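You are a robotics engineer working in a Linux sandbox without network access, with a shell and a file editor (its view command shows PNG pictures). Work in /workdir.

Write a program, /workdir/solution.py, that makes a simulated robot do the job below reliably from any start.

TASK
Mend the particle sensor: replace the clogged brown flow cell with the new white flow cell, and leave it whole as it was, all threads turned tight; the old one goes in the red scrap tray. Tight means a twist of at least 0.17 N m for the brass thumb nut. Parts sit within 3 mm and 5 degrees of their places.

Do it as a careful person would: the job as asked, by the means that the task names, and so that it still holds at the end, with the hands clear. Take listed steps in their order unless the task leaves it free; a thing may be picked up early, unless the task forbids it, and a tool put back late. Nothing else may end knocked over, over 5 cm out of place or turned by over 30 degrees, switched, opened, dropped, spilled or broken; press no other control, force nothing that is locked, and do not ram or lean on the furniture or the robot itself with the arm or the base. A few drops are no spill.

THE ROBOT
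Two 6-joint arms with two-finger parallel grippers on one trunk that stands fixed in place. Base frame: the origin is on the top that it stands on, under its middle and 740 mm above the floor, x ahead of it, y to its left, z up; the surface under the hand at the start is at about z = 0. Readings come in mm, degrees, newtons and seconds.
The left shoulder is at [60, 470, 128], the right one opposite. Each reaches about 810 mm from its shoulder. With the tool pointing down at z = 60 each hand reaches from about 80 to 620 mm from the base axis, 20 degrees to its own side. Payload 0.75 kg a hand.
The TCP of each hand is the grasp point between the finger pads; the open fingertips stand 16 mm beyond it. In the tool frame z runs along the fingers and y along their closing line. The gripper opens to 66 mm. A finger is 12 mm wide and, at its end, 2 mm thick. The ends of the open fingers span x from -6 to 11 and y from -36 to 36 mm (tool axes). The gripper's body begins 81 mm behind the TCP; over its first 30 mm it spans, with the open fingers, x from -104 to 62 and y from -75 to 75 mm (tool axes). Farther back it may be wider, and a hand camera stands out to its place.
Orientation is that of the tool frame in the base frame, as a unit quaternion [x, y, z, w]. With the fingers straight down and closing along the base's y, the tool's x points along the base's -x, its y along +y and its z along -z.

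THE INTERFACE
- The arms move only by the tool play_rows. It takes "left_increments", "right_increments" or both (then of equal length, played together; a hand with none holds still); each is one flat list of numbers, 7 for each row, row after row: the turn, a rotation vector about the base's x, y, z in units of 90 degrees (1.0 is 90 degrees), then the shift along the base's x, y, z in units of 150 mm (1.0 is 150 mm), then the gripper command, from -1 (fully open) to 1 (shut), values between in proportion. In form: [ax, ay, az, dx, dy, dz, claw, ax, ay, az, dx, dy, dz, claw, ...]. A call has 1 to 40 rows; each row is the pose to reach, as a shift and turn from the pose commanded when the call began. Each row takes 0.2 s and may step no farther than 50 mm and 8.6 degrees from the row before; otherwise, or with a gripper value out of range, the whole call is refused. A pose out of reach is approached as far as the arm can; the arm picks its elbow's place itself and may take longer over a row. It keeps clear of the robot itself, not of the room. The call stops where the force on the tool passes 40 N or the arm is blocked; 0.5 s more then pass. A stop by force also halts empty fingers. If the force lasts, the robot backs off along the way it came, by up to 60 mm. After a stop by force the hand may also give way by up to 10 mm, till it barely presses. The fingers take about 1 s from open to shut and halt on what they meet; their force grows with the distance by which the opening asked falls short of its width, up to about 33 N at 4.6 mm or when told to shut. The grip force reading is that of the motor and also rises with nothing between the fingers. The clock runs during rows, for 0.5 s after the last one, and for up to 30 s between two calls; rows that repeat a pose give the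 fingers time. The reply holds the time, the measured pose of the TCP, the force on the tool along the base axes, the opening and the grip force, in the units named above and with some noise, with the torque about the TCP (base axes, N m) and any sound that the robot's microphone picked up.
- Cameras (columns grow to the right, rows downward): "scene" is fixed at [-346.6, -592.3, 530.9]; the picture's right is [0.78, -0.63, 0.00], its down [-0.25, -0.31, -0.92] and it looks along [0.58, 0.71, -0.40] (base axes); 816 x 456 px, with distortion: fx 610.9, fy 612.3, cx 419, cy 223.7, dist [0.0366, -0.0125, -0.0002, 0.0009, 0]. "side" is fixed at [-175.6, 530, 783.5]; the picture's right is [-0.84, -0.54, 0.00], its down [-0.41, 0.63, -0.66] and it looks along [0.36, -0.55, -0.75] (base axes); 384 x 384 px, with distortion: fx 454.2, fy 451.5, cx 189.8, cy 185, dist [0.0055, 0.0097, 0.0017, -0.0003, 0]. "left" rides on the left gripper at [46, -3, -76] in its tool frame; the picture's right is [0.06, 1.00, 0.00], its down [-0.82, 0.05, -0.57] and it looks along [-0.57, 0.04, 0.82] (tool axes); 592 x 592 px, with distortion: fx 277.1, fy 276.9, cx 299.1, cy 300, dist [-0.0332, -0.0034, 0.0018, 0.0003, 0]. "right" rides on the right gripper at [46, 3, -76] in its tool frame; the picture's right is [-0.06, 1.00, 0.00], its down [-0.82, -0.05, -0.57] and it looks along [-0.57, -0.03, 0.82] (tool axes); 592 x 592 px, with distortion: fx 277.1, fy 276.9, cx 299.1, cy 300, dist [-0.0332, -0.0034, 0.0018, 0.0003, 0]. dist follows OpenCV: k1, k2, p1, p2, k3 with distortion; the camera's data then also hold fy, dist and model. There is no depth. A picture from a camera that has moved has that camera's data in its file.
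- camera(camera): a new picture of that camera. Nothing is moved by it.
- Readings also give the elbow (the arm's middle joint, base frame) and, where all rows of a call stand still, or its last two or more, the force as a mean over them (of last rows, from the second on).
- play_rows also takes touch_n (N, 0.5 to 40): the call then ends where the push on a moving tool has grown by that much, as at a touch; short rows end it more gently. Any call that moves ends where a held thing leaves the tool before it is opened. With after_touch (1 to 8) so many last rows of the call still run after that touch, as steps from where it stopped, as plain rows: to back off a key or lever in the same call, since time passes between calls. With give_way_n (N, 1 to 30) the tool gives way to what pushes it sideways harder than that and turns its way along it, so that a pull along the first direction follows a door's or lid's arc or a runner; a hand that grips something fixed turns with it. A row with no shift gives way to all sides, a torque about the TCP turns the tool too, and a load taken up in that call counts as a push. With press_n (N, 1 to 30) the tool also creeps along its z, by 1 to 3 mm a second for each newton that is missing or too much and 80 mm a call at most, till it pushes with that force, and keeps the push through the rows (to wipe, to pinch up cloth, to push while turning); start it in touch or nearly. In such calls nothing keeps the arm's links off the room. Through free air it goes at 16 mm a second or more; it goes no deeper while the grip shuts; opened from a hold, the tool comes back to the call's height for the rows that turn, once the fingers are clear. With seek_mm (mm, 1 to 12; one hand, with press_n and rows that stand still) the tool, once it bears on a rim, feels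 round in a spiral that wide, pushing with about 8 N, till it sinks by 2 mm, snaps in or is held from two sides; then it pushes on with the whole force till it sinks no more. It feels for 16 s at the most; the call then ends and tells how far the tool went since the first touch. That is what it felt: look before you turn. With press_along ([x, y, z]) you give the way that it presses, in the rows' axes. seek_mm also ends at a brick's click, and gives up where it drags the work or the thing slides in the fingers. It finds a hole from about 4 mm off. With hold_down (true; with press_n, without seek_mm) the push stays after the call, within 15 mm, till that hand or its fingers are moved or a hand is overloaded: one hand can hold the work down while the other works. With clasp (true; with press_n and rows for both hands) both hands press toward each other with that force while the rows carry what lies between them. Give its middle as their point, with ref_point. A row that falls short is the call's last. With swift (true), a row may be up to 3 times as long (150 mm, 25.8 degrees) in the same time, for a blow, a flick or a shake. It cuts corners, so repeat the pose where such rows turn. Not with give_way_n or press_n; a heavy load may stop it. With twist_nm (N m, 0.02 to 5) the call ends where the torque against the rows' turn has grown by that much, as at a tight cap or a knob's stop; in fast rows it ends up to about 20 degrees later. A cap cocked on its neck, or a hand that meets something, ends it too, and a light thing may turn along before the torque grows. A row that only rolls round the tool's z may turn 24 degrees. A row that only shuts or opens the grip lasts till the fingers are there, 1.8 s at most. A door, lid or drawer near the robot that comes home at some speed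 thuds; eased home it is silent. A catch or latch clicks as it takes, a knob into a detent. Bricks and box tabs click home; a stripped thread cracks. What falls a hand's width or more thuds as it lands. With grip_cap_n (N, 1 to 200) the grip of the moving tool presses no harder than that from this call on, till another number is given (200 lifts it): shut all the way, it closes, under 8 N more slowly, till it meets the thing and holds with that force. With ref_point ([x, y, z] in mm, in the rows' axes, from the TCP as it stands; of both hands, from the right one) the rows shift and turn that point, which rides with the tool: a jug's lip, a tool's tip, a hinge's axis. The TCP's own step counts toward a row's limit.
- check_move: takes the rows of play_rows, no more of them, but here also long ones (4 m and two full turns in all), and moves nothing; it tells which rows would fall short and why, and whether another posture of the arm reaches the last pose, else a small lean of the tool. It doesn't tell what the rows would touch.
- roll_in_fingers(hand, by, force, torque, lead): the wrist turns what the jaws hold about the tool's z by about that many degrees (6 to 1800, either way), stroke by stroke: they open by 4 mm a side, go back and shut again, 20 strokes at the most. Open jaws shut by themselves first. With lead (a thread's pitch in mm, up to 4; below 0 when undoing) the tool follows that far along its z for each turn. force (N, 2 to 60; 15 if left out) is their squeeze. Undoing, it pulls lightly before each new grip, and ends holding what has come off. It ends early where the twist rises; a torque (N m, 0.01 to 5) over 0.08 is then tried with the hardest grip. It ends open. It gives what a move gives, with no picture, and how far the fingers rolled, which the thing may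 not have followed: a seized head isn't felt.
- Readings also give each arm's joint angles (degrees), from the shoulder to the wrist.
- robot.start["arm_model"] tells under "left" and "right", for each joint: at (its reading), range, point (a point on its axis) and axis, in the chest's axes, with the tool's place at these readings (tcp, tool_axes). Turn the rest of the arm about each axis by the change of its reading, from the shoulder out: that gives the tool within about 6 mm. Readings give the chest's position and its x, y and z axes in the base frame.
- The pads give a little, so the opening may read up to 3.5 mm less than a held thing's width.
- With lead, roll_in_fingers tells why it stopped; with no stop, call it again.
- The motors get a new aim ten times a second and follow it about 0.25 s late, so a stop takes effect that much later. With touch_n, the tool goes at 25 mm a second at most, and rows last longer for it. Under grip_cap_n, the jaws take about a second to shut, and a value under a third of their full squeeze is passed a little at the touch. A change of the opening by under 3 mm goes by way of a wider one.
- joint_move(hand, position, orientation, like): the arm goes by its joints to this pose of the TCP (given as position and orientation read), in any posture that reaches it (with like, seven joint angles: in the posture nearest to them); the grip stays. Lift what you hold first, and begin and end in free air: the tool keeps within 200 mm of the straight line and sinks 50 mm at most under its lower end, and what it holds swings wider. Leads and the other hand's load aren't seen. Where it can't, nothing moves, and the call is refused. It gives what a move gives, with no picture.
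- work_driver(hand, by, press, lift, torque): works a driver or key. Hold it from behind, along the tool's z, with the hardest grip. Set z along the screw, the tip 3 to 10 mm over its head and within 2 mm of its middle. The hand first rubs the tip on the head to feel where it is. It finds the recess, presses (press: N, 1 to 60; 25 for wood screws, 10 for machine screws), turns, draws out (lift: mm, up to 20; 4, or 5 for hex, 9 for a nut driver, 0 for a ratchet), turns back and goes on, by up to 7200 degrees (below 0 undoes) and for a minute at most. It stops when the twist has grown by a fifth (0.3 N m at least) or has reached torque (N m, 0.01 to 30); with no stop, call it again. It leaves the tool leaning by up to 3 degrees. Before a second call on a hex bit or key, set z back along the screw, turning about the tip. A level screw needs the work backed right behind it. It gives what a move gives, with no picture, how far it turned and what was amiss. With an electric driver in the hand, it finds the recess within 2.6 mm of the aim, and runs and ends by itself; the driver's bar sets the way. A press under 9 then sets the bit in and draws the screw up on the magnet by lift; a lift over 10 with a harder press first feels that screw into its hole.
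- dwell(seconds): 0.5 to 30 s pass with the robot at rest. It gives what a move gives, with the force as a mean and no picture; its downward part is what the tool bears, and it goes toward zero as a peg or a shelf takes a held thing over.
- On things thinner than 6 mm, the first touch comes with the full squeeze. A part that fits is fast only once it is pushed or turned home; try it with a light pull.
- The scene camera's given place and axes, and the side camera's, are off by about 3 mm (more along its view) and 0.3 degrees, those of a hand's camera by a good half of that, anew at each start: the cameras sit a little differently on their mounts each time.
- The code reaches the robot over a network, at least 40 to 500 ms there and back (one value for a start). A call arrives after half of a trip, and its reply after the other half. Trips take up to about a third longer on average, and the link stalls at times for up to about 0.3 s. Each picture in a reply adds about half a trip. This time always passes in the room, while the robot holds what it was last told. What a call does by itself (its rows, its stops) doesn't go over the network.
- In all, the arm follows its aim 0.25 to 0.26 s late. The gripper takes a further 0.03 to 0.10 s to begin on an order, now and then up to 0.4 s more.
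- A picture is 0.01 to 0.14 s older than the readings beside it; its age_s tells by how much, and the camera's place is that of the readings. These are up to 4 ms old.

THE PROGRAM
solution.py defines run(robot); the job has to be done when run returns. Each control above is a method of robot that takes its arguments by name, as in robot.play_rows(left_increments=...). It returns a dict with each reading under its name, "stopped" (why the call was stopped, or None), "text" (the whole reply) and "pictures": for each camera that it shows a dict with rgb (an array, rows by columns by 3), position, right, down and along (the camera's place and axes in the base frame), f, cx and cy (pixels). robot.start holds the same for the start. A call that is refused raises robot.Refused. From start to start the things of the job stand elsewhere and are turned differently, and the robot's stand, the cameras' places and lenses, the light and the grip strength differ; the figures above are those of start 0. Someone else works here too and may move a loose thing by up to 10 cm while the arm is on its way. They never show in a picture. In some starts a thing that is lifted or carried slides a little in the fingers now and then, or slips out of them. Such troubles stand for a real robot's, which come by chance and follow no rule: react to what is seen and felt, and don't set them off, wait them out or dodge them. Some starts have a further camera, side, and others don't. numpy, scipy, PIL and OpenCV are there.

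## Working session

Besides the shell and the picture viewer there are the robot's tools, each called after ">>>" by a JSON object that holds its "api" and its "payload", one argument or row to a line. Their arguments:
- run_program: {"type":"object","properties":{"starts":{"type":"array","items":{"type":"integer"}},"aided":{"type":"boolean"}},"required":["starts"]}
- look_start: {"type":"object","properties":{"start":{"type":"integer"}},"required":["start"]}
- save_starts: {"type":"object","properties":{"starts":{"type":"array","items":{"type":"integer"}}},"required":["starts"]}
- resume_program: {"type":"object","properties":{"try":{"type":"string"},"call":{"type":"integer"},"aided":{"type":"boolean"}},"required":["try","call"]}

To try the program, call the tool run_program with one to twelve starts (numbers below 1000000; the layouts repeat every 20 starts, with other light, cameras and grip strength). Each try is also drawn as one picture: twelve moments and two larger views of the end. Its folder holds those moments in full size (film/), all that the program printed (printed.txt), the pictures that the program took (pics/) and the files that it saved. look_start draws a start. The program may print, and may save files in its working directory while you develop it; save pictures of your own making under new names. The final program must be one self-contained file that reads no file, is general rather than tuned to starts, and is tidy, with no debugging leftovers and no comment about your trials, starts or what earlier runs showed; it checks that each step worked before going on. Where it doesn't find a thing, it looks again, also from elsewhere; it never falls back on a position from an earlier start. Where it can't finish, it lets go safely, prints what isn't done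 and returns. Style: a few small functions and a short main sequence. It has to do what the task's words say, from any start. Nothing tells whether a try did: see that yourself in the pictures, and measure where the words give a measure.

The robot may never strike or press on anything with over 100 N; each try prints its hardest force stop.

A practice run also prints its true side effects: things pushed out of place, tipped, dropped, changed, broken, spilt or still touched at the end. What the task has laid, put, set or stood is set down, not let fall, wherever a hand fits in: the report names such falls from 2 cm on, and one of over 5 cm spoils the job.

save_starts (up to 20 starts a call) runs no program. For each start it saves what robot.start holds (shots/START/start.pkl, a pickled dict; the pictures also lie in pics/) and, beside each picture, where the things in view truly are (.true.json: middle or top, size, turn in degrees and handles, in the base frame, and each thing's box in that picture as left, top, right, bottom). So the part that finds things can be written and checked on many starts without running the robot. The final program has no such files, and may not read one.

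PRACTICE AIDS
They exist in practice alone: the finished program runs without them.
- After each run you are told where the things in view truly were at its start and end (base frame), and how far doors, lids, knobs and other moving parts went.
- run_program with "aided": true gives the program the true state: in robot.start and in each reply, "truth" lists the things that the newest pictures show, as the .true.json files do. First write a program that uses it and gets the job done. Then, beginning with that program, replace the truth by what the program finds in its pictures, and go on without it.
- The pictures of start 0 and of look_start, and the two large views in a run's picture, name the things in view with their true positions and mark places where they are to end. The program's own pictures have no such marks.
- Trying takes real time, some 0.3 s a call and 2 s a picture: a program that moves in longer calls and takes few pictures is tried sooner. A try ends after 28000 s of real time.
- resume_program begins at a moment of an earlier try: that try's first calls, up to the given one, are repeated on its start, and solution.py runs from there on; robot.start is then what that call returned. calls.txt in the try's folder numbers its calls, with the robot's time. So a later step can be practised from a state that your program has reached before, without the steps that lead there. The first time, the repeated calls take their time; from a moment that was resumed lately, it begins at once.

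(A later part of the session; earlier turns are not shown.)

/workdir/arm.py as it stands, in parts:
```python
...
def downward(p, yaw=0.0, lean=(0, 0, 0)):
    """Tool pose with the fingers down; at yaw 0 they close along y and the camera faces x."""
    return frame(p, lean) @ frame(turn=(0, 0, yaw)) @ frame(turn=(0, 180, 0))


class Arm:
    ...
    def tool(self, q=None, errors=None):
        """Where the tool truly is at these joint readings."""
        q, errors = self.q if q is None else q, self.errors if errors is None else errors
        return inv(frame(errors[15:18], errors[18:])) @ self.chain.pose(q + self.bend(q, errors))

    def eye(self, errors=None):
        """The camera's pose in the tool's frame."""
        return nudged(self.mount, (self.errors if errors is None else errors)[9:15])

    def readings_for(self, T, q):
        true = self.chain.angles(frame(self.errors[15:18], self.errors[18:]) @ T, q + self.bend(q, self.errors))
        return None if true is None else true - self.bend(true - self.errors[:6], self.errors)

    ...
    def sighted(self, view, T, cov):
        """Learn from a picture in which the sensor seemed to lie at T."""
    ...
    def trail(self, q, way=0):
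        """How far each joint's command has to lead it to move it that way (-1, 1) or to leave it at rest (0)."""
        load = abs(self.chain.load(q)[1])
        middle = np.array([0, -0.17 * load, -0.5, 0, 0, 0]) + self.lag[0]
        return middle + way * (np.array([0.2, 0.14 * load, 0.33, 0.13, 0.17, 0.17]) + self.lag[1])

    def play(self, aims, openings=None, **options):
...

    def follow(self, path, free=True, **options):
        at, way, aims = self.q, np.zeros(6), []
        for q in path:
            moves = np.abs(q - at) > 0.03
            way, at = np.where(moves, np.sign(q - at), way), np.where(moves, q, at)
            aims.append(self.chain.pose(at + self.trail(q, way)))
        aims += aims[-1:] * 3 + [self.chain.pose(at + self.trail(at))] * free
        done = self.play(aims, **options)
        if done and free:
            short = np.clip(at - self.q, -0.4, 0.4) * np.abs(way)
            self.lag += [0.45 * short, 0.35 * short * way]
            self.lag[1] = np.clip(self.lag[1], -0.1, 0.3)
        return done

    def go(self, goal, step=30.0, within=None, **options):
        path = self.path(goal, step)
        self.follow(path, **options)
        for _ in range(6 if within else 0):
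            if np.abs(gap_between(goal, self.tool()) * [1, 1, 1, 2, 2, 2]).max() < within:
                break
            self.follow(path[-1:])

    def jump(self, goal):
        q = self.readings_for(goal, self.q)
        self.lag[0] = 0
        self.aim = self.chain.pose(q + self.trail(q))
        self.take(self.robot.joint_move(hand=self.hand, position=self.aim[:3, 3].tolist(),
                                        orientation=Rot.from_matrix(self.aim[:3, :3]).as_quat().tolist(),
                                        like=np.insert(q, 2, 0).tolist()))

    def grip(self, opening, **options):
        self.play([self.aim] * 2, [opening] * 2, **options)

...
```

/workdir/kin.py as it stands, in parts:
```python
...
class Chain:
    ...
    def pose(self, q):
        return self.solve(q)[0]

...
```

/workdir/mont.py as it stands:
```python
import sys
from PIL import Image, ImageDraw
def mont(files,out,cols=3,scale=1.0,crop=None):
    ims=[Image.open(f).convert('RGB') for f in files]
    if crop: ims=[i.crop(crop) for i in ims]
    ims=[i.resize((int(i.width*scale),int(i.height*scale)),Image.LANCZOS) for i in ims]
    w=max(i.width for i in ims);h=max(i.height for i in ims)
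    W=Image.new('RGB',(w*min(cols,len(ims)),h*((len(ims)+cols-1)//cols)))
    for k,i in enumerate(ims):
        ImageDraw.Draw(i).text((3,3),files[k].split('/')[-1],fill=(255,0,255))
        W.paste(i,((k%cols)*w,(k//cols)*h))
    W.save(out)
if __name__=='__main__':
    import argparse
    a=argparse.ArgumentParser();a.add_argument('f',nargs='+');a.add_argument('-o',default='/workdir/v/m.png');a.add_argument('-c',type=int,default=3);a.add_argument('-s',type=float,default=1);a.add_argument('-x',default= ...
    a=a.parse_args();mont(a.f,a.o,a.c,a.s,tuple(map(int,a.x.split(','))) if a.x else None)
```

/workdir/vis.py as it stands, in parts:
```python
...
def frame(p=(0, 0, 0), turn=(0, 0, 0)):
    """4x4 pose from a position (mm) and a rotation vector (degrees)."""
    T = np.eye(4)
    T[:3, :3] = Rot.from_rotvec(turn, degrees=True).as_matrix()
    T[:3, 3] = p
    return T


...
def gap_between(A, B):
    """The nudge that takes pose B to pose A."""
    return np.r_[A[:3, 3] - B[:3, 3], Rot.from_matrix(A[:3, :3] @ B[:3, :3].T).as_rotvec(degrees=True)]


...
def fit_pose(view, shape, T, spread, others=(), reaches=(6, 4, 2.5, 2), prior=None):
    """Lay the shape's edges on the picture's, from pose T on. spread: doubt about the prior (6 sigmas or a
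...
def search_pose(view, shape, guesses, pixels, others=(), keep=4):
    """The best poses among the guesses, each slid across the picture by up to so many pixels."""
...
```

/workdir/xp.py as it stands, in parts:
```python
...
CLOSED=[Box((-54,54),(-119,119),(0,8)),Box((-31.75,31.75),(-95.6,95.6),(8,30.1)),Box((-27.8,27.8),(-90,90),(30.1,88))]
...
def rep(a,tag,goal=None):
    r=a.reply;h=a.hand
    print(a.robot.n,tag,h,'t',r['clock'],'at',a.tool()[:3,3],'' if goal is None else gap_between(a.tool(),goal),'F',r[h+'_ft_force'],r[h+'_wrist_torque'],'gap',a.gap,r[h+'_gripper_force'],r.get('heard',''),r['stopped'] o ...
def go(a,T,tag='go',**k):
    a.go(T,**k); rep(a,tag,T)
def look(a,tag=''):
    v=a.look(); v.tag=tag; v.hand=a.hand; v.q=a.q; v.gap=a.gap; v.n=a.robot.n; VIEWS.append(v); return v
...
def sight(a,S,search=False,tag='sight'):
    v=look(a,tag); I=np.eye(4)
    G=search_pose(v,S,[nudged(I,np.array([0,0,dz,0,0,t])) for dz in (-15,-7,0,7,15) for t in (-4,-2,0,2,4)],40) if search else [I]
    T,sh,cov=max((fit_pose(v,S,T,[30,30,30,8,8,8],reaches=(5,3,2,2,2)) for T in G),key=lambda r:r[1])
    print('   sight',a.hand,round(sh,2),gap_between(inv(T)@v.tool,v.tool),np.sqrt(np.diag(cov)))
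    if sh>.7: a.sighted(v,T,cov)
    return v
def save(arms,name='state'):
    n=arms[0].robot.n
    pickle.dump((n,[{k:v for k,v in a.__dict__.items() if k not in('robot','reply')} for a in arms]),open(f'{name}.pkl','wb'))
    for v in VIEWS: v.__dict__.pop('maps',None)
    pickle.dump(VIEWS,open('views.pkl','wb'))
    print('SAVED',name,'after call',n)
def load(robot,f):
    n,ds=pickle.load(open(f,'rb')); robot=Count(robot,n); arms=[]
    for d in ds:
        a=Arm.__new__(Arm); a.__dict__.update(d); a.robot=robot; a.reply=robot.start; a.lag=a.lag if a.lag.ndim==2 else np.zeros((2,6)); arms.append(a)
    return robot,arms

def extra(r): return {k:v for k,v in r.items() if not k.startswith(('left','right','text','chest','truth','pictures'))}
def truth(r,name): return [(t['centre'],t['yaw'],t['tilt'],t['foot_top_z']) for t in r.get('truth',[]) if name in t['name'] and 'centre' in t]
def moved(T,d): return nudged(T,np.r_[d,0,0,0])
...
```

>>> {"api": "run_program", "payload": {
  "starts": [0,1,2,3],
  "aided": true
}}

```text
start 0: the program ran to its end; ended at 148 s after 61 calls; force stops 0; side effects: none; picture: runs/012_start0/film.png
truly, at the start (base frame, mm): white flow cell middle [189.0, -207.0, 31.0], turned 20.0 degrees; blue sensor hood middle [195.0, 0.0, 59.0], turned -90.0 degrees; brass thumb nut middle [195.0, 74.0, 95.0], turned -90.0 degrees; brass thumb nut middle [195.0, -74.0, 95.0], turned -90.0 degrees; scrap top [139.0, 231.0, 4.0], turned -64.0 degrees; sensor leaflet middle [392.0, -135.0, 133.0], turned -92.0 degrees; red scrap tray middle [139.0, 231.0, 14.0], turned -64.0 degrees; sealed swab carton middle [555.0, 450.0, 28.0], turned -85.0 degrees
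truly, at the end (base frame, mm): white flow cell middle [189.0, -207.0, 31.0], turned 20.0 degrees; blue sensor hood middle [195.0, 0.0, 59.0], turned -90.0 degrees; brass thumb nut middle [195.0, 74.0, 95.0], turned -90.0 degrees; brass thumb nut middle [195.0, -74.0, 95.0], turned -90.0 degrees; scrap top [139.0, 231.0, 4.0], turned -64.0 degrees; sensor leaflet middle [392.0, -135.0, 133.0], turned -92.0 degrees; red scrap tray middle [139.0, 231.0, 14.0], turned -64.0 degrees
35, 1.96, 0.38] 31.0
z0.01 [-0.23  1.05 -0.33] [0.8, 1.81, 0.06] 32.9
z0.01 [-0.23  1.05 -0.24] [0.53, 1.71, 0.06] 34.8
z0.01 [-0.23  0.97 -0.15] [0.61, 1.78, 0.12] 36.8
z0.01 [ 0.02  0.92 -0.1 ] [0.55, 1.34, 0.2] 38.7
z0.01 [ 0.11  0.91 -0.02] [0.65, 1.36, -0.12] 40.6
z0.01 [0.12 0.94 0.1 ] [0.41, 1.53, 0.14] 42.5
z0.01 [0.12 0.86 0.2 ] [0.6, 1.48, -0.08] 44.4
z0.1 [0.12 0.86 0.29] [0.24, 1.26, -0.1] 46.4
z0.1 [0.14 0.85 0.38] [0.69, 2.39, 0.26] 48.3
z0.1 [-0.13  0.59  0.43] [0.67, 2.07, 0.54] 50.2
z0.1 [-0.12  0.51  0.52] [0.42, 1.91, -0.03] 52.1
z0.1 [-0.12  0.51  0.52] [0.68, 1.91, 0.22] 54.0
z0.1 [-0.12  0.43  0.62] [0.51, 1.32, 0.11] 56.0
z0.1 [-0.14  0.37  0.58] [0.92, 2.98, 1.19] 57.9
z0.1 [-0.24  0.25  0.72] [0.29, 1.65, -0.01] 59.8
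z0.5 [-0.24  0.17  0.82] [0.37, 1.42, 0.09] 61.7
z0.5 [-0.24  0.17  0.91] [0.58, 1.39, -0.02] 63.6
z0.5 [-0.23  0.1   0.91] [0.51, 1.35, 0.25] 65.5
z0.5 [-0.23  0.13  1.12] [0.52, 1.26, 0.02] 67.5
z0.5 [-0.23  0.12  1.21] [0.3, 1.19, -0.13] 69.4
z0.5 [-0.21  0.13  1.31] [0.2, 0.19, -0.57] 71.3
z0.5 [-0.22  0.12  1.49] [-0.01, -0.01, -0.34] 73.2
z0.5 [-0.13  0.12  1.57] [-0.2, -0.49, -0.72] 75.2
z1.5 [-0.15  0.3   1.71] [-0.27, -0.61, -0.89] 77.0
z1.5 [-0.24  0.07  2.03] [-1.02, -2.58, -1.81] 79.0
z1.5 [-0.03  0.05  2.34] [-1.18, -3.11, -1.79] 80.9
z1.5 [-0.05 -0.05  2.57] [-0.96, -2.51, -2.06] 82.8
z1.5 [-0.05 -0.08  2.63] [0.15, 0.8, 0.25] 84.7
z1.5 [ 0.04 -0.01  2.72] [-0.21, -0.4, -0.82] 86.6
z1.5 [ 0.04 -0.02  2.81] [0.33, 0.22, 0.35] 88.6
z1.5 [-0.21  0.13  3.2 ] [-0.47, -0.9, -0.98] 90.5
fine [-0.22  0.2   3.2 ] [0.83, 1.19, 1.03] 96.2
fine [0.05 0.27 2.1 ] [1.25, 3.22, 1.97] 101.9
fine [-0.06  0.14  1.98] [0.58, 2.03, 0.99] 107.7
fine [-0.05 -0.02  1.98] [0.95, 2.56, 1.05] 113.4
fine [0.03 0.05 2.16] [-0.2, -0.44, -0.24] 119.1
fine [0.11 0.01 2.38] [-0.12, -0.49, -0.46] 124.8
roll [0.21 0.12 2.49] [-0.24, -1.4, -0.77] 126.8
roll [0.21 0.12 2.58] [-0.58, -1.57, -0.99] 128.7
roll [0.09 0.15 2.81] [-0.4, -1.47, -0.83] 130.6
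roll [0.2  0.16 2.96] [-0.51, -1.7, -0.83] 132.5
roll [0.21 0.25 3.07] [-0.18, -1.25, -0.69] 134.4
roll [ 0.33 -0.15  3.17] [-0.77, -2.42, -1.12] 136.3
tilt [ 0.34 -0.01  3.29] [-0.68, -2.15, -1.18] 138.3
tilt [ 0.32 -0.01  3.38] [-0.37, -1.71, -1.31] 140.2
tilt [ 0.32 -0.    3.29] [0.72, 1.84, 1.44] 142.1
tilt [ 0.31 -0.14  3.17] [0.57, 2.09, 1.43] 144.0
tilt [ 0.31 -0.21  2.99] [0.37, 1.82, 1.19] 145.9
tilt [ 0.22 -0.21  2.9 ] [0.73, 2.05, 1.74] 147.8
real 1797899378.2184007 128.4112515449524

start 1: the program ran to its end; ended at 160 s after 61 calls; force stops 0; side effects: none; picture: runs/012_start1/film.png
truly, at the start (base frame, mm): white flow cell middle [152.0, -310.0, 31.0], turned -152.0 degrees; blue sensor hood middle [195.0, -100.0, 59.0], turned -90.0 degrees; brass thumb nut middle [195.0, -26.0, 95.0], turned -90.0 degrees; brass thumb nut middle [195.0, -174.0, 95.0], turned -90.0 degrees; scrap top [246.0, 187.0, 4.0], turned -86.0 degrees; sensor leaflet middle [450.0, -147.0, 133.0], turned -83.0 degrees; sealed swab carton middle [555.0, 350.0, 28.0], turned -85.0 degrees; red scrap tray middle [246.0, 187.0, 14.0], turned -86.0 degrees; sealed gasket carton middle [545.0, 790.0, 30.0], turned -96.0 degrees
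truly, at the end (base frame, mm): white flow cell middle [152.0, -310.0, 31.0], turned -152.0 degrees; blue sensor hood middle [195.0, -100.0, 59.0], turned -90.0 degrees; brass thumb nut middle [195.0, -26.0, 95.0], turned -90.0 degrees; brass thumb nut middle [195.0, -174.0, 95.0], turned -90.0 degrees; scrap top [246.0, 187.0, 4.0], turned -86.0 degrees; sensor leaflet middle [450.0, -147.0, 133.0], turned -83.0 degrees; red scrap tray middle [246.0, 187.0, 14.0], turned -86.0 degrees; sealed swab carton middle [555.0, 350.0, 28.0], turned -85.0 degrees
0.24  3.39] [-0.3, -1.12, 0.0] 36.1
z0.01 [ 0.07 -0.24  3.3 ] [-0.35, -0.62, 0.4] 38.2
z0.01 [ 0.07 -0.24  3.3 ] [-0.11, -0.66, 0.02] 40.4
z0.01 [ 0.15 -0.17  3.21] [-0.32, -0.86, 0.01] 42.5
z0.01 [ 0.15 -0.17  3.21] [-0.15, -0.87, 0.03] 44.6
z0.01 [ 0.15 -0.16  3.12] [-0.18, -0.6, 0.0] 46.7
z0.01 [ 0.15 -0.16  3.12] [-0.41, -0.81, -0.05] 48.8
z0.1 [-0.03 -0.24  3.02] [-0.2, -0.78, 0.16] 50.9
z0.1 [-0.03 -0.24  3.02] [-0.53, -0.32, -0.32] 52.9
z0.1 [-0.02 -0.19  2.89] [-0.12, -0.39, 0.12] 55.1
z0.1 [-0.02 -0.19  2.89] [0.16, -0.28, 0.0] 57.2
z0.1 [-0.02 -0.19  2.89] [0.2, -0.42, 0.0] 59.3
z0.1 [-0.02 -0.19  2.8 ] [-0.18, -0.16, -0.08] 61.5
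z0.1 [-0.02 -0.11  2.79] [0.04, -0.09, 0.0] 63.5
z0.1 [-0.02 -0.11  2.79] [-0.16, -0.33, -0.1] 65.6
z0.5 [-0.02 -0.11  2.7 ] [0.06, 0.86, 0.83] 67.7
z0.5 [ 0.07 -0.11  2.7 ] [-0.36, -1.0, -0.5] 69.8
z0.5 [ 0.13 -0.39  2.32] [0.95, 2.93, 1.87] 71.9
z0.5 [ 0.13 -0.39  2.23] [-0.36, -1.67, -0.76] 74.0
z0.5 [ 0.07 -0.29  2.32] [0.2, 0.66, 0.14] 76.1
z0.5 [ 0.08 -0.37  2.23] [0.38, 0.39, 0.14] 78.2
z0.5 [ 0.01 -0.31  2.21] [0.48, 0.42, 0.06] 80.2
z0.5 [-0.01 -0.37  2.18] [0.4, 0.22, 0.3] 82.3
z1.5 [-0.1  -0.37  2.09] [0.0, 0.41, 0.39] 84.5
z1.5 [-0.38 -0.52  3.  ] [-1.07, -3.71, -2.22] 86.6
z1.5 [-0.28 -0.28  3.  ] [0.46, 0.58, 0.93] 88.7
z1.5 [-0.29 -0.21  3.09] [-0.7, -2.76, -1.98] 90.8
z1.5 [-0.29 -0.13  3.18] [-0.16, -0.67, 0.41] 92.9
z1.5 [-0.29 -0.13  3.09] [-0.29, -0.21, -0.07] 95.0
z1.5 [-0.19 -0.36  1.41] [1.06, 3.26, 2.03] 97.2
z1.5 [-0.29 -0.67  1.82] [-0.88, -2.33, -1.37] 99.3
fine [-0.03 -0.42  2.11] [-0.24, -0.83, 0.12] 105.2
fine [ 0.07 -0.22  2.41] [-0.74, -2.89, -1.87] 111.0
fine [ 0.08 -0.09  2.62] [-0.22, -1.59, -0.79] 116.9
fine [-0.01  0.07  2.53] [-0.09, -0.46, -0.06] 122.8
fine [ 0.06 -0.06  2.13] [-0.05, -0.18, -0.11] 128.7
fine [ 0.16 -0.14  2.14] [0.7, 2.32, 1.11] 134.6
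roll [ 0.08 -0.44  0.23] [-0.11, -0.7, -1.35] 136.7
roll [ 0.41 -0.46  0.51] [0.12, -0.05, -0.38] 138.9
roll [-0.11 -0.29  0.67] [0.03, 0.41, -0.55] 140.9
roll [0.5  0.   0.69] [0.88, 2.78, 1.43] 143.0
roll [0.19 0.13 0.62] [0.34, 1.89, 0.7] 145.1
roll [0.2  0.05 0.71] [-0.42, -1.42, -1.0] 147.2
tilt [0.17 0.13 0.89] [-0.48, -1.37, -0.96] 149.3
tilt [0.09 0.14 1.03] [-0.25, -1.14, -0.82] 151.4
tilt [0.09 0.14 1.12] [-0.4, -0.74, -0.52] 153.6
tilt [0.01 0.1  1.27] [-0.58, -2.17, -1.62] 155.7
tilt [-0.08  0.03  1.6 ] [-1.16, -3.78, -2.09] 157.8
tilt [0.   0.18 1.77] [-1.16, -3.27, -1.83] 159.9
real 1797899387.0479882 137.01509380340576

start 2: the program ran to its end; ended at 144 s after 61 calls; force stops 0; side effects: none; picture: runs/012_start2/film.png
truly, at the start (base frame, mm): white flow cell middle [237.0, -207.0, 31.0], turned 85.0 degrees; blue sensor hood middle [245.0, -50.0, 59.0], turned -90.0 degrees; brass thumb nut middle [245.0, 24.0, 95.0], turned -90.0 degrees; brass thumb nut middle [245.0, -124.0, 95.0], turned -90.0 degrees; scrap top [126.0, 197.0, 4.0], turned -65.0 degrees; sensor leaflet middle [490.0, -4.0, 133.0], turned -92.0 degrees; red scrap tray middle [126.0, 197.0, 14.0], turned -65.0 degrees
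truly, at the end (base frame, mm): white flow cell middle [237.0, -207.0, 31.0], turned 85.0 degrees; blue sensor hood middle [245.0, -50.0, 59.0], turned -90.0 degrees; brass thumb nut middle [245.0, 24.0, 95.0], turned -90.0 degrees; brass thumb nut middle [245.0, -124.0, 95.0], turned -90.0 degrees; scrap top [126.0, 197.0, 4.0], turned -65.0 degrees; sensor leaflet middle [490.0, -4.0, 133.0], turned -92.0 degrees; red scrap tray middle [126.0, 197.0, 14.0], turned -65.0 degrees
52] [-0.39, -1.25, -0.01] 33.0
z0.01 [-0.27 -0.04  3.43] [-0.44, -1.06, -0.14] 34.8
z0.01 [-0.18 -0.05  3.34] [-0.15, -0.98, -0.16] 36.8
z0.01 [-0.18 -0.05  3.34] [-0.24, -0.93, 0.03] 38.6
z0.01 [-0.01  0.03  3.15] [-0.09, -0.98, -0.05] 40.5
z0.01 [-0.01  0.03  3.15] [-0.2, -0.92, 0.07] 42.3
z0.01 [0.07 0.05 3.02] [-0.07, -0.71, -0.16] 44.2
z0.1 [0.15 0.05 3.01] [-0.03, -0.68, -0.1] 46.0
z0.1 [0.15 0.13 2.92] [-0.31, -0.52, 0.13] 47.9
z0.1 [0.15 0.09 2.89] [-0.33, -0.43, -0.27] 49.8
z0.1 [ 0.05 -0.04  2.68] [0.88, 2.53, 1.87] 51.6
z0.1 [ 0.05 -0.03  2.59] [-0.35, -0.95, -0.23] 53.5
z0.1 [0.15 0.02 2.71] [-0.42, -1.32, -0.61] 55.3
z0.1 [ 0.14 -0.2   2.77] [0.92, 2.77, 1.76] 57.1
z0.1 [ 0.15 -0.27  2.6 ] [0.99, 2.44, 1.59] 59.0
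z0.5 [ 0.13 -0.4   2.39] [1.02, 2.32, 1.66] 60.8
z0.5 [ 0.13 -0.4   2.39] [-0.22, -0.41, -0.13] 62.6
z0.5 [ 0.13 -0.33  2.38] [-0.3, -0.45, -0.38] 64.5
z0.5 [ 0.13 -0.33  2.38] [-0.26, -0.67, -0.15] 66.3
z0.5 [ 0.13 -0.33  2.38] [-0.31, -0.39, -0.34] 68.1
z0.5 [ 0.23 -0.19  2.5 ] [-0.45, -2.16, -1.28] 70.0
z0.5 [ 0.24 -0.27  2.51] [0.69, 2.06, 1.23] 71.8
z0.5 [ 0.13 -0.41  2.48] [0.06, 0.6, 0.04] 73.6
z1.5 [ 0.13 -0.4   2.39] [0.74, 2.43, 0.91] 75.5
z1.5 [-0.05 -0.73  2.41] [-1.02, -3.19, -2.28] 77.3
z1.5 [-0.05 -0.73  2.5 ] [0.05, 0.54, 0.39] 79.2
z1.5 [-0.05 -0.66  2.5 ] [-0.15, -0.66, -0.75] 81.0
z1.5 [ 0.04 -0.66  2.5 ] [0.23, 0.62, 0.24] 82.8
z1.5 [ 0.04 -0.66  2.59] [-0.47, -0.85, -0.67] 84.7
z1.5 [ 0.03 -0.59  2.58] [-0.41, -0.63, -0.33] 86.5
z1.5 [ 0.05 -0.47  2.8 ] [-0.68, -2.38, -1.54] 88.4
fine [ 0.05 -0.4   2.71] [0.35, 1.23, 1.05] 94.0
fine [ 0.23 -0.11  2.83] [-0.33, -1.48, -0.64] 99.7
fine [ 0.17 -0.02  2.82] [0.11, 0.64, 0.87] 105.3
fine [0.25 0.05 2.82] [-0.38, -0.87, -0.32] 110.9
fine [0.31 0.04 2.73] [-0.06, -0.5, -0.23] 116.5
fine [ 0.31 -0.04  2.5 ] [0.83, 2.16, 0.95] 122.2
roll [ 0.21 -0.04  2.64] [-0.81, -2.52, -1.09] 124.0
roll [-0.09  0.12  2.71] [-0.54, -1.74, -1.03] 125.8
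roll [-0.1   0.13  2.72] [-0.63, -1.31, -0.78] 127.7
roll [-0.18 -0.04  2.78] [-0.89, -2.56, -1.36] 129.6
roll [-0.06  0.55  2.79] [-0.63, -1.41, -0.78] 131.4
roll [0.47 0.35 2.71] [-0.67, -2.19, -0.78] 133.2
tilt [0.27 0.37 2.71] [-0.2, -1.11, 0.17] 135.1
tilt [0.26 0.45 2.71] [-0.34, -1.16, -0.18] 136.9
tilt [0.35 0.44 2.71] [-0.44, -1.14, -0.93] 138.7
tilt [0.33 0.51 2.7 ] [-0.36, -1.25, -0.79] 140.6
tilt [0.33 0.51 2.79] [-0.37, -0.95, -0.55] 142.4
tilt [0.35 0.57 2.82] [-0.3, -1.13, -0.6] 144.3
real 1797899377.254119 127.4667592048645

start 3: the program ran to its end; ended at 150 s after 61 calls; force stops 0; side effects: none; picture: runs/012_start3/film.png
truly, at the start (base frame, mm): white flow cell middle [99.0, -118.0, 31.0], turned 162.0 degrees; blue sensor hood middle [295.0, -100.0, 59.0], turned -90.0 degrees; brass thumb nut middle [295.0, -26.0, 95.0], turned -90.0 degrees; brass thumb nut middle [295.0, -174.0, 95.0], turned -90.0 degrees; scrap top [312.0, 148.0, 4.0], turned -78.0 degrees; sensor leaflet middle [528.0, -118.0, 133.0], turned -94.0 degrees; sealed swab carton middle [655.0, 350.0, 28.0], turned -85.0 degrees; red scrap tray middle [312.0, 148.0, 14.0], turned -78.0 degrees
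truly, at the end (base frame, mm): white flow cell middle [99.0, -118.0, 31.0], turned 162.0 degrees; blue sensor hood middle [295.0, -100.0, 59.0], turned -90.0 degrees; brass thumb nut middle [295.0, -26.0, 95.0], turned -90.0 degrees; brass thumb nut middle [295.0, -174.0, 95.0], turned -90.0 degrees; scrap top [312.0, 148.0, 4.0], turned -78.0 degrees; red scrap tray middle [312.0, 148.0, 14.0], turned -78.0 degrees; sensor leaflet middle [528.0, -118.0, 133.0], turned -94.0 degrees
, -0.11] 31.7
z0.01 [-0.47 -0.03  3.7 ] [-0.56, -1.21, -0.29] 33.6
z0.01 [-0.46 -0.02  3.62] [-0.34, -1.27, -0.06] 35.6
z0.01 [-0.37 -0.03  3.62] [-0.22, -0.95, -0.01] 37.5
z0.01 [-0.37  0.05  3.52] [-0.38, -0.89, -0.15] 39.5
z0.01 [-0.37  0.05  3.52] [-0.52, -0.92, -0.12] 41.4
z0.01 [-0.28  0.05  3.43] [-0.22, -0.84, -0.12] 43.4
z0.01 [-0.28  0.05  3.43] [-0.09, -0.82, -0.03] 45.4
z0.1 [-0.02  0.04  3.25] [-0.3, -0.31, -0.04] 47.3
z0.1 [-0.02  0.04  3.25] [-0.06, -0.75, 0.01] 49.2
z0.1 [0.07 0.04 3.34] [-0.56, -2.02, -1.2] 51.2
z0.1 [0.13 0.02 3.43] [-0.7, -1.55, -1.06] 53.1
z0.1 [0.23 0.15 3.55] [-0.71, -1.32, -0.83] 55.1
z0.1 [0.24 0.07 3.56] [0.02, -0.1, -0.41] 57.0
z0.1 [0.23 0.04 3.52] [0.11, 0.15, -0.13] 59.0
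z0.1 [0.23 0.04 3.52] [-0.36, -0.53, 0.05] 61.0
z0.5 [ 0.21 -0.1   3.31] [0.71, 2.04, 1.13] 62.9
z0.5 [ 0.24 -0.04  3.44] [-0.25, -1.46, -0.86] 64.8
z0.5 [ 0.15 -0.03  3.35] [0.03, 0.33, 0.26] 66.8
z0.5 [ 0.15 -0.03  3.44] [-0.27, -1.28, -0.54] 68.7
z0.5 [0.1  0.03 3.3 ] [0.06, 0.03, 0.31] 70.7
z0.5 [0.02 0.03 3.3 ] [0.31, 0.23, 0.07] 72.6
z0.5 [-0.01  0.05  3.17] [-0.07, 0.25, 0.29] 74.6
z0.5 [-0.01  0.05  3.17] [0.13, 0.03, 0.37] 76.5
z1.5 [-0.   -0.02  3.09] [0.34, 1.31, -0.03] 78.4
z1.5 [-0.11 -0.13  3.28] [-0.86, -2.63, -1.9] 80.4
z1.5 [-0.01 -0.1   3.4 ] [-0.6, -1.01, -0.67] 82.3
z1.5 [-0.04 -0.19  3.57] [-0.76, -2.57, -2.06] 84.3
z1.5 [ 0.06 -0.16  3.6 ] [0.07, 0.69, 0.74] 86.2
z1.5 [0.14 0.03 3.91] [-1.69, -5.08, -2.32] 88.2
z1.5 [0.14 0.03 3.91] [-0.04, 0.03, 0.47] 90.1
z1.5 [0.23 0.03 3.91] [-0.53, -1.56, -0.86] 92.1
fine [0.24 0.16 3.71] [0.87, 2.26, 1.44] 97.8
fine [0.31 0.11 3.73] [-0.26, -1.01, -0.93] 103.5
fine [0.42 0.24 3.52] [0.6, 1.82, 1.71] 109.3
fine [0.42 0.16 3.2 ] [-0.24, -0.34, 0.23] 115.0
fine [0.42 0.16 3.11] [0.04, 0.48, 0.7] 120.8
fine [0.34 0.09 2.85] [0.52, 2.38, 1.67] 126.5
roll [-0.32  0.52  0.84] [1.1, 3.59, 1.55] 128.5
roll [-0.16  0.33  0.81] [0.19, 1.45, 0.06] 130.4
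roll [-0.14  0.36  0.85] [0.42, 1.65, 0.97] 132.4
roll [-0.19  0.31  0.81] [0.1, 1.15, 0.53] 134.3
roll [-0.11  0.27  0.78] [0.46, 1.6, 0.71] 136.2
roll [ 0.04 -0.38  1.5 ] [-0.69, -1.33, -0.98] 138.2
tilt [ 0.04 -0.28  1.71] [-0.28, -0.36, -0.33] 140.1
tilt [ 0.12 -0.21  1.8 ] [-0.32, -0.2, -0.13] 142.1
tilt [ 0.12 -0.21  1.8 ] [0.26, 0.74, 0.39] 144.0
tilt [ 0.03 -0.13  1.88] [-0.48, -1.55, -1.1] 145.9
tilt [0.03 0.23 2.27] [-0.03, -1.36, -0.74] 147.9
tilt [-0.08  0.32  2.36] [-0.38, -1.03, -0.8] 149.8
real 1797899378.6287541 128.7046229839325
```

```bash
cd /workdir; ls runs; grep real runs/01[2-5]*/printed.txt; paste runs/012*/printed.txt runs/013*/printed.txt | column -t -s$'\t'
```

```text
002_start0
003_start0
004_start0
005_start0
006_start0
007_start0
008_start0
009_start0
010_start0
011_start0
012_start0
012_start1
012_start2
012_start3
runs/012_start0/printed.txt:real 1797899249.8071494
runs/012_start0/printed.txt:real 1797899378.2184007 128.4112515449524
runs/012_start1/printed.txt:real 1797899250.0328946
runs/012_start1/printed.txt:real 1797899387.0479882 137.01509380340576
runs/012_start2/printed.txt:real 1797899249.7873602
runs/012_start2/printed.txt:real 1797899377.254119 127.4667592048645
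runs/012_start3/printed.txt:real 1797899249.9241314
runs/012_start3/printed.txt:real 1797899378.6287541 128.7046229839325bash: column: command not found
paste: 'runs/013*/printed.txt': No such file or directory
```

```bash
cd /workdir; python3 - <<'EOF'
s=open('arm.py').read()
a=s.index('    def go('); b=s.index('    def jump')
s=s[:a]+'''    def go(self, goal, step=30.0, within=None, **options):
        path = self.path(goal, step)
        self.follow(path, **options)
        for _ in range(6 if within else 0):
            if np.abs(gap_between(goal, self.tool()) * [1, 1, 0.4, 1, 1, 1.5]).max() < within:
                break
            self.follow(path[-1:], least=np.array([0.04, 0.15, 0.06, 0.08, 0.08, 0.12]))

'''+s[b:]
s=s.replace("def follow(self, path, free=True, **options):","def follow(self, path, free=True, least=0.03, **options):").replace("np.abs(q - at) > 0.03","np.abs(q - at) > least")
open('arm.py','w').write(s)
s=open('xp.py').read()
s+='''
import sys
HOOD=[Box((-27.9,27.9),(-90,90),(0,58))]+[Rod(0,s*74,4,(58,58)) for s in (-1,1)]
BAR=[Box((-13.85,13.85),(-40.85,40.85),(0,10.3)),Rod(0,0,4.3,(10.3,10.3))]+[Rod(0,s*30,3.07,(10.3,10.3)) for s in (-1,1)]
CELL=[Box((-9.75,9.75),(-11.77,11.77),(0,50.1)),Rod(0,0,3,(50.1,62),.5)]
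NUT=[Rod(0,0,11.8,(0,14.8)),Rod(0,0,3.5,(14.8,14.8))]
OPENED=[Box((-54.1,54.1),(-119.2,119.2),(0,8)),Box((-31.65,31.65),(-95.6,95.6),(8,30))]+[Box((-13.64,13.64),sorted((s*19.4,s*41.55)),(54.1,54.2)) for s in(-1,1)]+[Rod(0,s*30,2.45,(54.2,80),.3) for s in(-1,1)]+[Rod(0,s*73.9,2.8,(34,96),.2) for s in(-1,1)]
def locate(a,shape,T,spread=(10,10,2,.5,.5,5),pixels=20,tag='locate',others=()):
    v=look(a,tag)
    G=search_pose(v,shape,[T],pixels,others) if pixels else [T]
    U,sh,cov=fit_pose(v,shape,G[0],spread,others,reaches=(4,3,2,2),prior=T)
    print('   locate',tag,round(sh,2),gap_between(U,np.eye(4)),np.sqrt(np.diag(cov))); v.items=[(shape,U)]
    return U,v
def pick(a,shape,T,height,opening,yaw,tag):
    G=frame([0,0,height])@downward([0,0,0],yaw)
    go(a,moved(T@G,[0,0,90])); a.grip(opening); go(a,moved(T@G,[0,0,45]))
    T,v=locate(a,shape,T,tag=tag,pixels=30)
    go(a,moved(T@G,[0,0,22]),within=1); T,v=locate(a,shape,T,tag=tag,pixels=0)
    go(a,T@G,within=1,step=10); a.grip(0); rep(a,'shut')
    T,v=locate(a,shape,T,tag=tag,pixels=0,spread=(2,2,2,1,1,2)); H=inv(v.tool)@T
    print('   in hand',gap_between(H,inv(G)),truth(a.reply,tag))
    go(a,moved(a.tool(),[0,0,130-a.tool()[2,3]+height]))
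    return H
def hover(a,shape,H,goal,S,tag,within=.4):
    go(a,goal@inv(H),within=1,step=12)
    U,v=locate(a,shape,a.tool()@H,(1,1,1,1,1,1),0,tag); H2=inv(v.tool)@U; print('   slid',gap_between(H2,H))
    if S:
        T,sh,cov=fit_pose(v,S,np.eye(4),[3,3,3,1,1,1],[(shape,U)],reaches=(4,3,2,2)); v.items.append((S,T))
        print('   sight',round(sh,2),gap_between(inv(T)@v.tool,v.tool),np.sqrt(np.diag(cov)))
        if sh>.7: a.sighted(v,T,cov)
    go(a,goal@inv(H2),within=within,step=12); print('   truth',truth(a.reply,tag))
    return H2
def seek(a,mm=3,n=10,**k):
    T=a.tool(); t=a.reply['clock']
    d=a.chain.pose(a.readings_for(moved(T,[0,0,-10]),a.q))[:3,3]-a.chain.pose(a.q)[:3,3]
    a.play([a.aim]*2,press_n=n,seek_mm=mm,press_along=(d/np.linalg.norm(d)).tolist(),**k)
    a.aim=a.chain.pose(a.q+a.trail(a.q))
    rep(a,'seek'); print('   ',extra(a.reply),round(a.reply['clock']-t,1))
'''
open('xp.py','w').write(s)
EOF
cat > solution.py <<'EOF'
import sys; sys.path.insert(0,'/workdir')
from xp import *
def trials(a,shape,H,seat,entry,S,tag,offsets,**k):
    for i,o in enumerate(offsets):
        goal=moved(seat,[*o,entry+2]); H=hover(a,shape,H,goal,S,tag)
        seek(a,**k); print('RESULT',tag,o,gap_between(a.tool()@H,seat)); look(a,tag); print('   truth',truth(a.reply,tag))
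        if i<len(offsets)-1:
            go(a,moved(seat,[0,0,entry+8])@inv(H),step=5); a.jump(moved(seat,[0,0,entry+8])@inv(H))
    return H
def run(robot):
    sys.stdout=open('log.txt','w',1)
    robot,arms=load(robot,'/workdir/runs/011_start0/state.pkl'); L,R=arms
    try:
        R.jump(downward([-20,-150,170],90))
        H=pick(R,CELL,frame([-14,-206,2],(0,0,106)),50,36,-90,'white')
        go(R,moved(frame([0,0,110])@inv(H),[0,0,0]))
        go(R,frame([0,0,110],(0,0,180))@inv(H))
        trials(R,CELL,H,frame([0,0,18],(0,0,180)),16,OPENED,'white',[(1,0),(0,-1),(-1,1),(0,0)])
        R.grip(34); go(R,moved(R.tool(),[0,0,70]),step=12); save(arms,'cell')
        go(R,downward([55,-230,140],90))
        H=pick(R,BAR,frame([56,-230,3]),17.5,40,90,'keeper')
        go(R,frame([0,0,110])@inv(H))
        trials(R,BAR,H,frame([0,0,68]),12,OPENED,'keeper',[(1,0),(0,-1),(-1,1),(0,0)])
        R.grip(40); go(R,moved(R.tool(),[0,0,60]),step=12); save(arms,'bar')
        go(R,downward([-95,-249,160],90))
        H=pick(R,HOOD,frame([-95,-249,4]),47,66,90,'hood')
        go(R,frame([0,0,115])@inv(H))
        trials(R,HOOD,H,frame([0,0,30]),13,None,'hood',[(1,0),(0,-1),(-1.5,1.5),(0,0)])
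        R.grip(66); go(R,moved(R.tool(),[0,0,70]),step=12); sight(R,CLOSED)
    finally:
        save(arms)
EOF
```

```text
(no output)
```

>>> {"api": "resume_program", "payload": {
  "try": "011_start0",
  "call": 366,
  "aided": true
}}

```text
start 0: the program ran to its end; ended at 1186 s after 196 calls; force stops 2, the hardest at 50 N; side effects: none; picture: runs/013_start0/film.png
truly, at the start (base frame, mm): white flow cell middle [189.0, -207.0, 31.0], turned 20.0 degrees; blue sensor hood middle [195.0, 0.0, 59.0], turned -90.0 degrees; brass thumb nut middle [195.0, 74.0, 95.0], turned -90.0 degrees; brass thumb nut middle [195.0, -74.0, 95.0], turned -90.0 degrees; scrap top [139.0, 231.0, 4.0], turned -64.0 degrees; sensor leaflet middle [392.0, -135.0, 133.0], turned -92.0 degrees; red scrap tray middle [139.0, 231.0, 14.0], turned -64.0 degrees; sealed swab carton middle [555.0, 450.0, 28.0], turned -85.0 degrees
truly, at the end (base frame, mm): white flow cell middle [195.0, 0.0, 49.0], turned 90.0 degrees; red keeper bar middle [195.0, 0.0, 73.0], turned -90.0 degrees; blue sensor hood middle [195.0, 0.0, 59.0], turned -90.0 degrees; brass thumb nut middle [235.0, 171.0, 8.0], turned -44.0 degrees; brass thumb nut middle [106.0, -110.0, 8.0], turned 177.0 degrees; clogged brown flow cell middle [99.0, 59.0, 31.0], turned -90.0 degrees; scrap top [139.0, 231.0, 4.0], turned -64.0 degrees; sensor leaflet middle [392.0, -135.0, 133.0], turned -92.0 degrees; red scrap tray middle [139.0, 231.0, 14.0], turned -64.0 degrees; sealed swab carton middle [555.0, 450.0, 28.0], turned -85.0 degrees
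```

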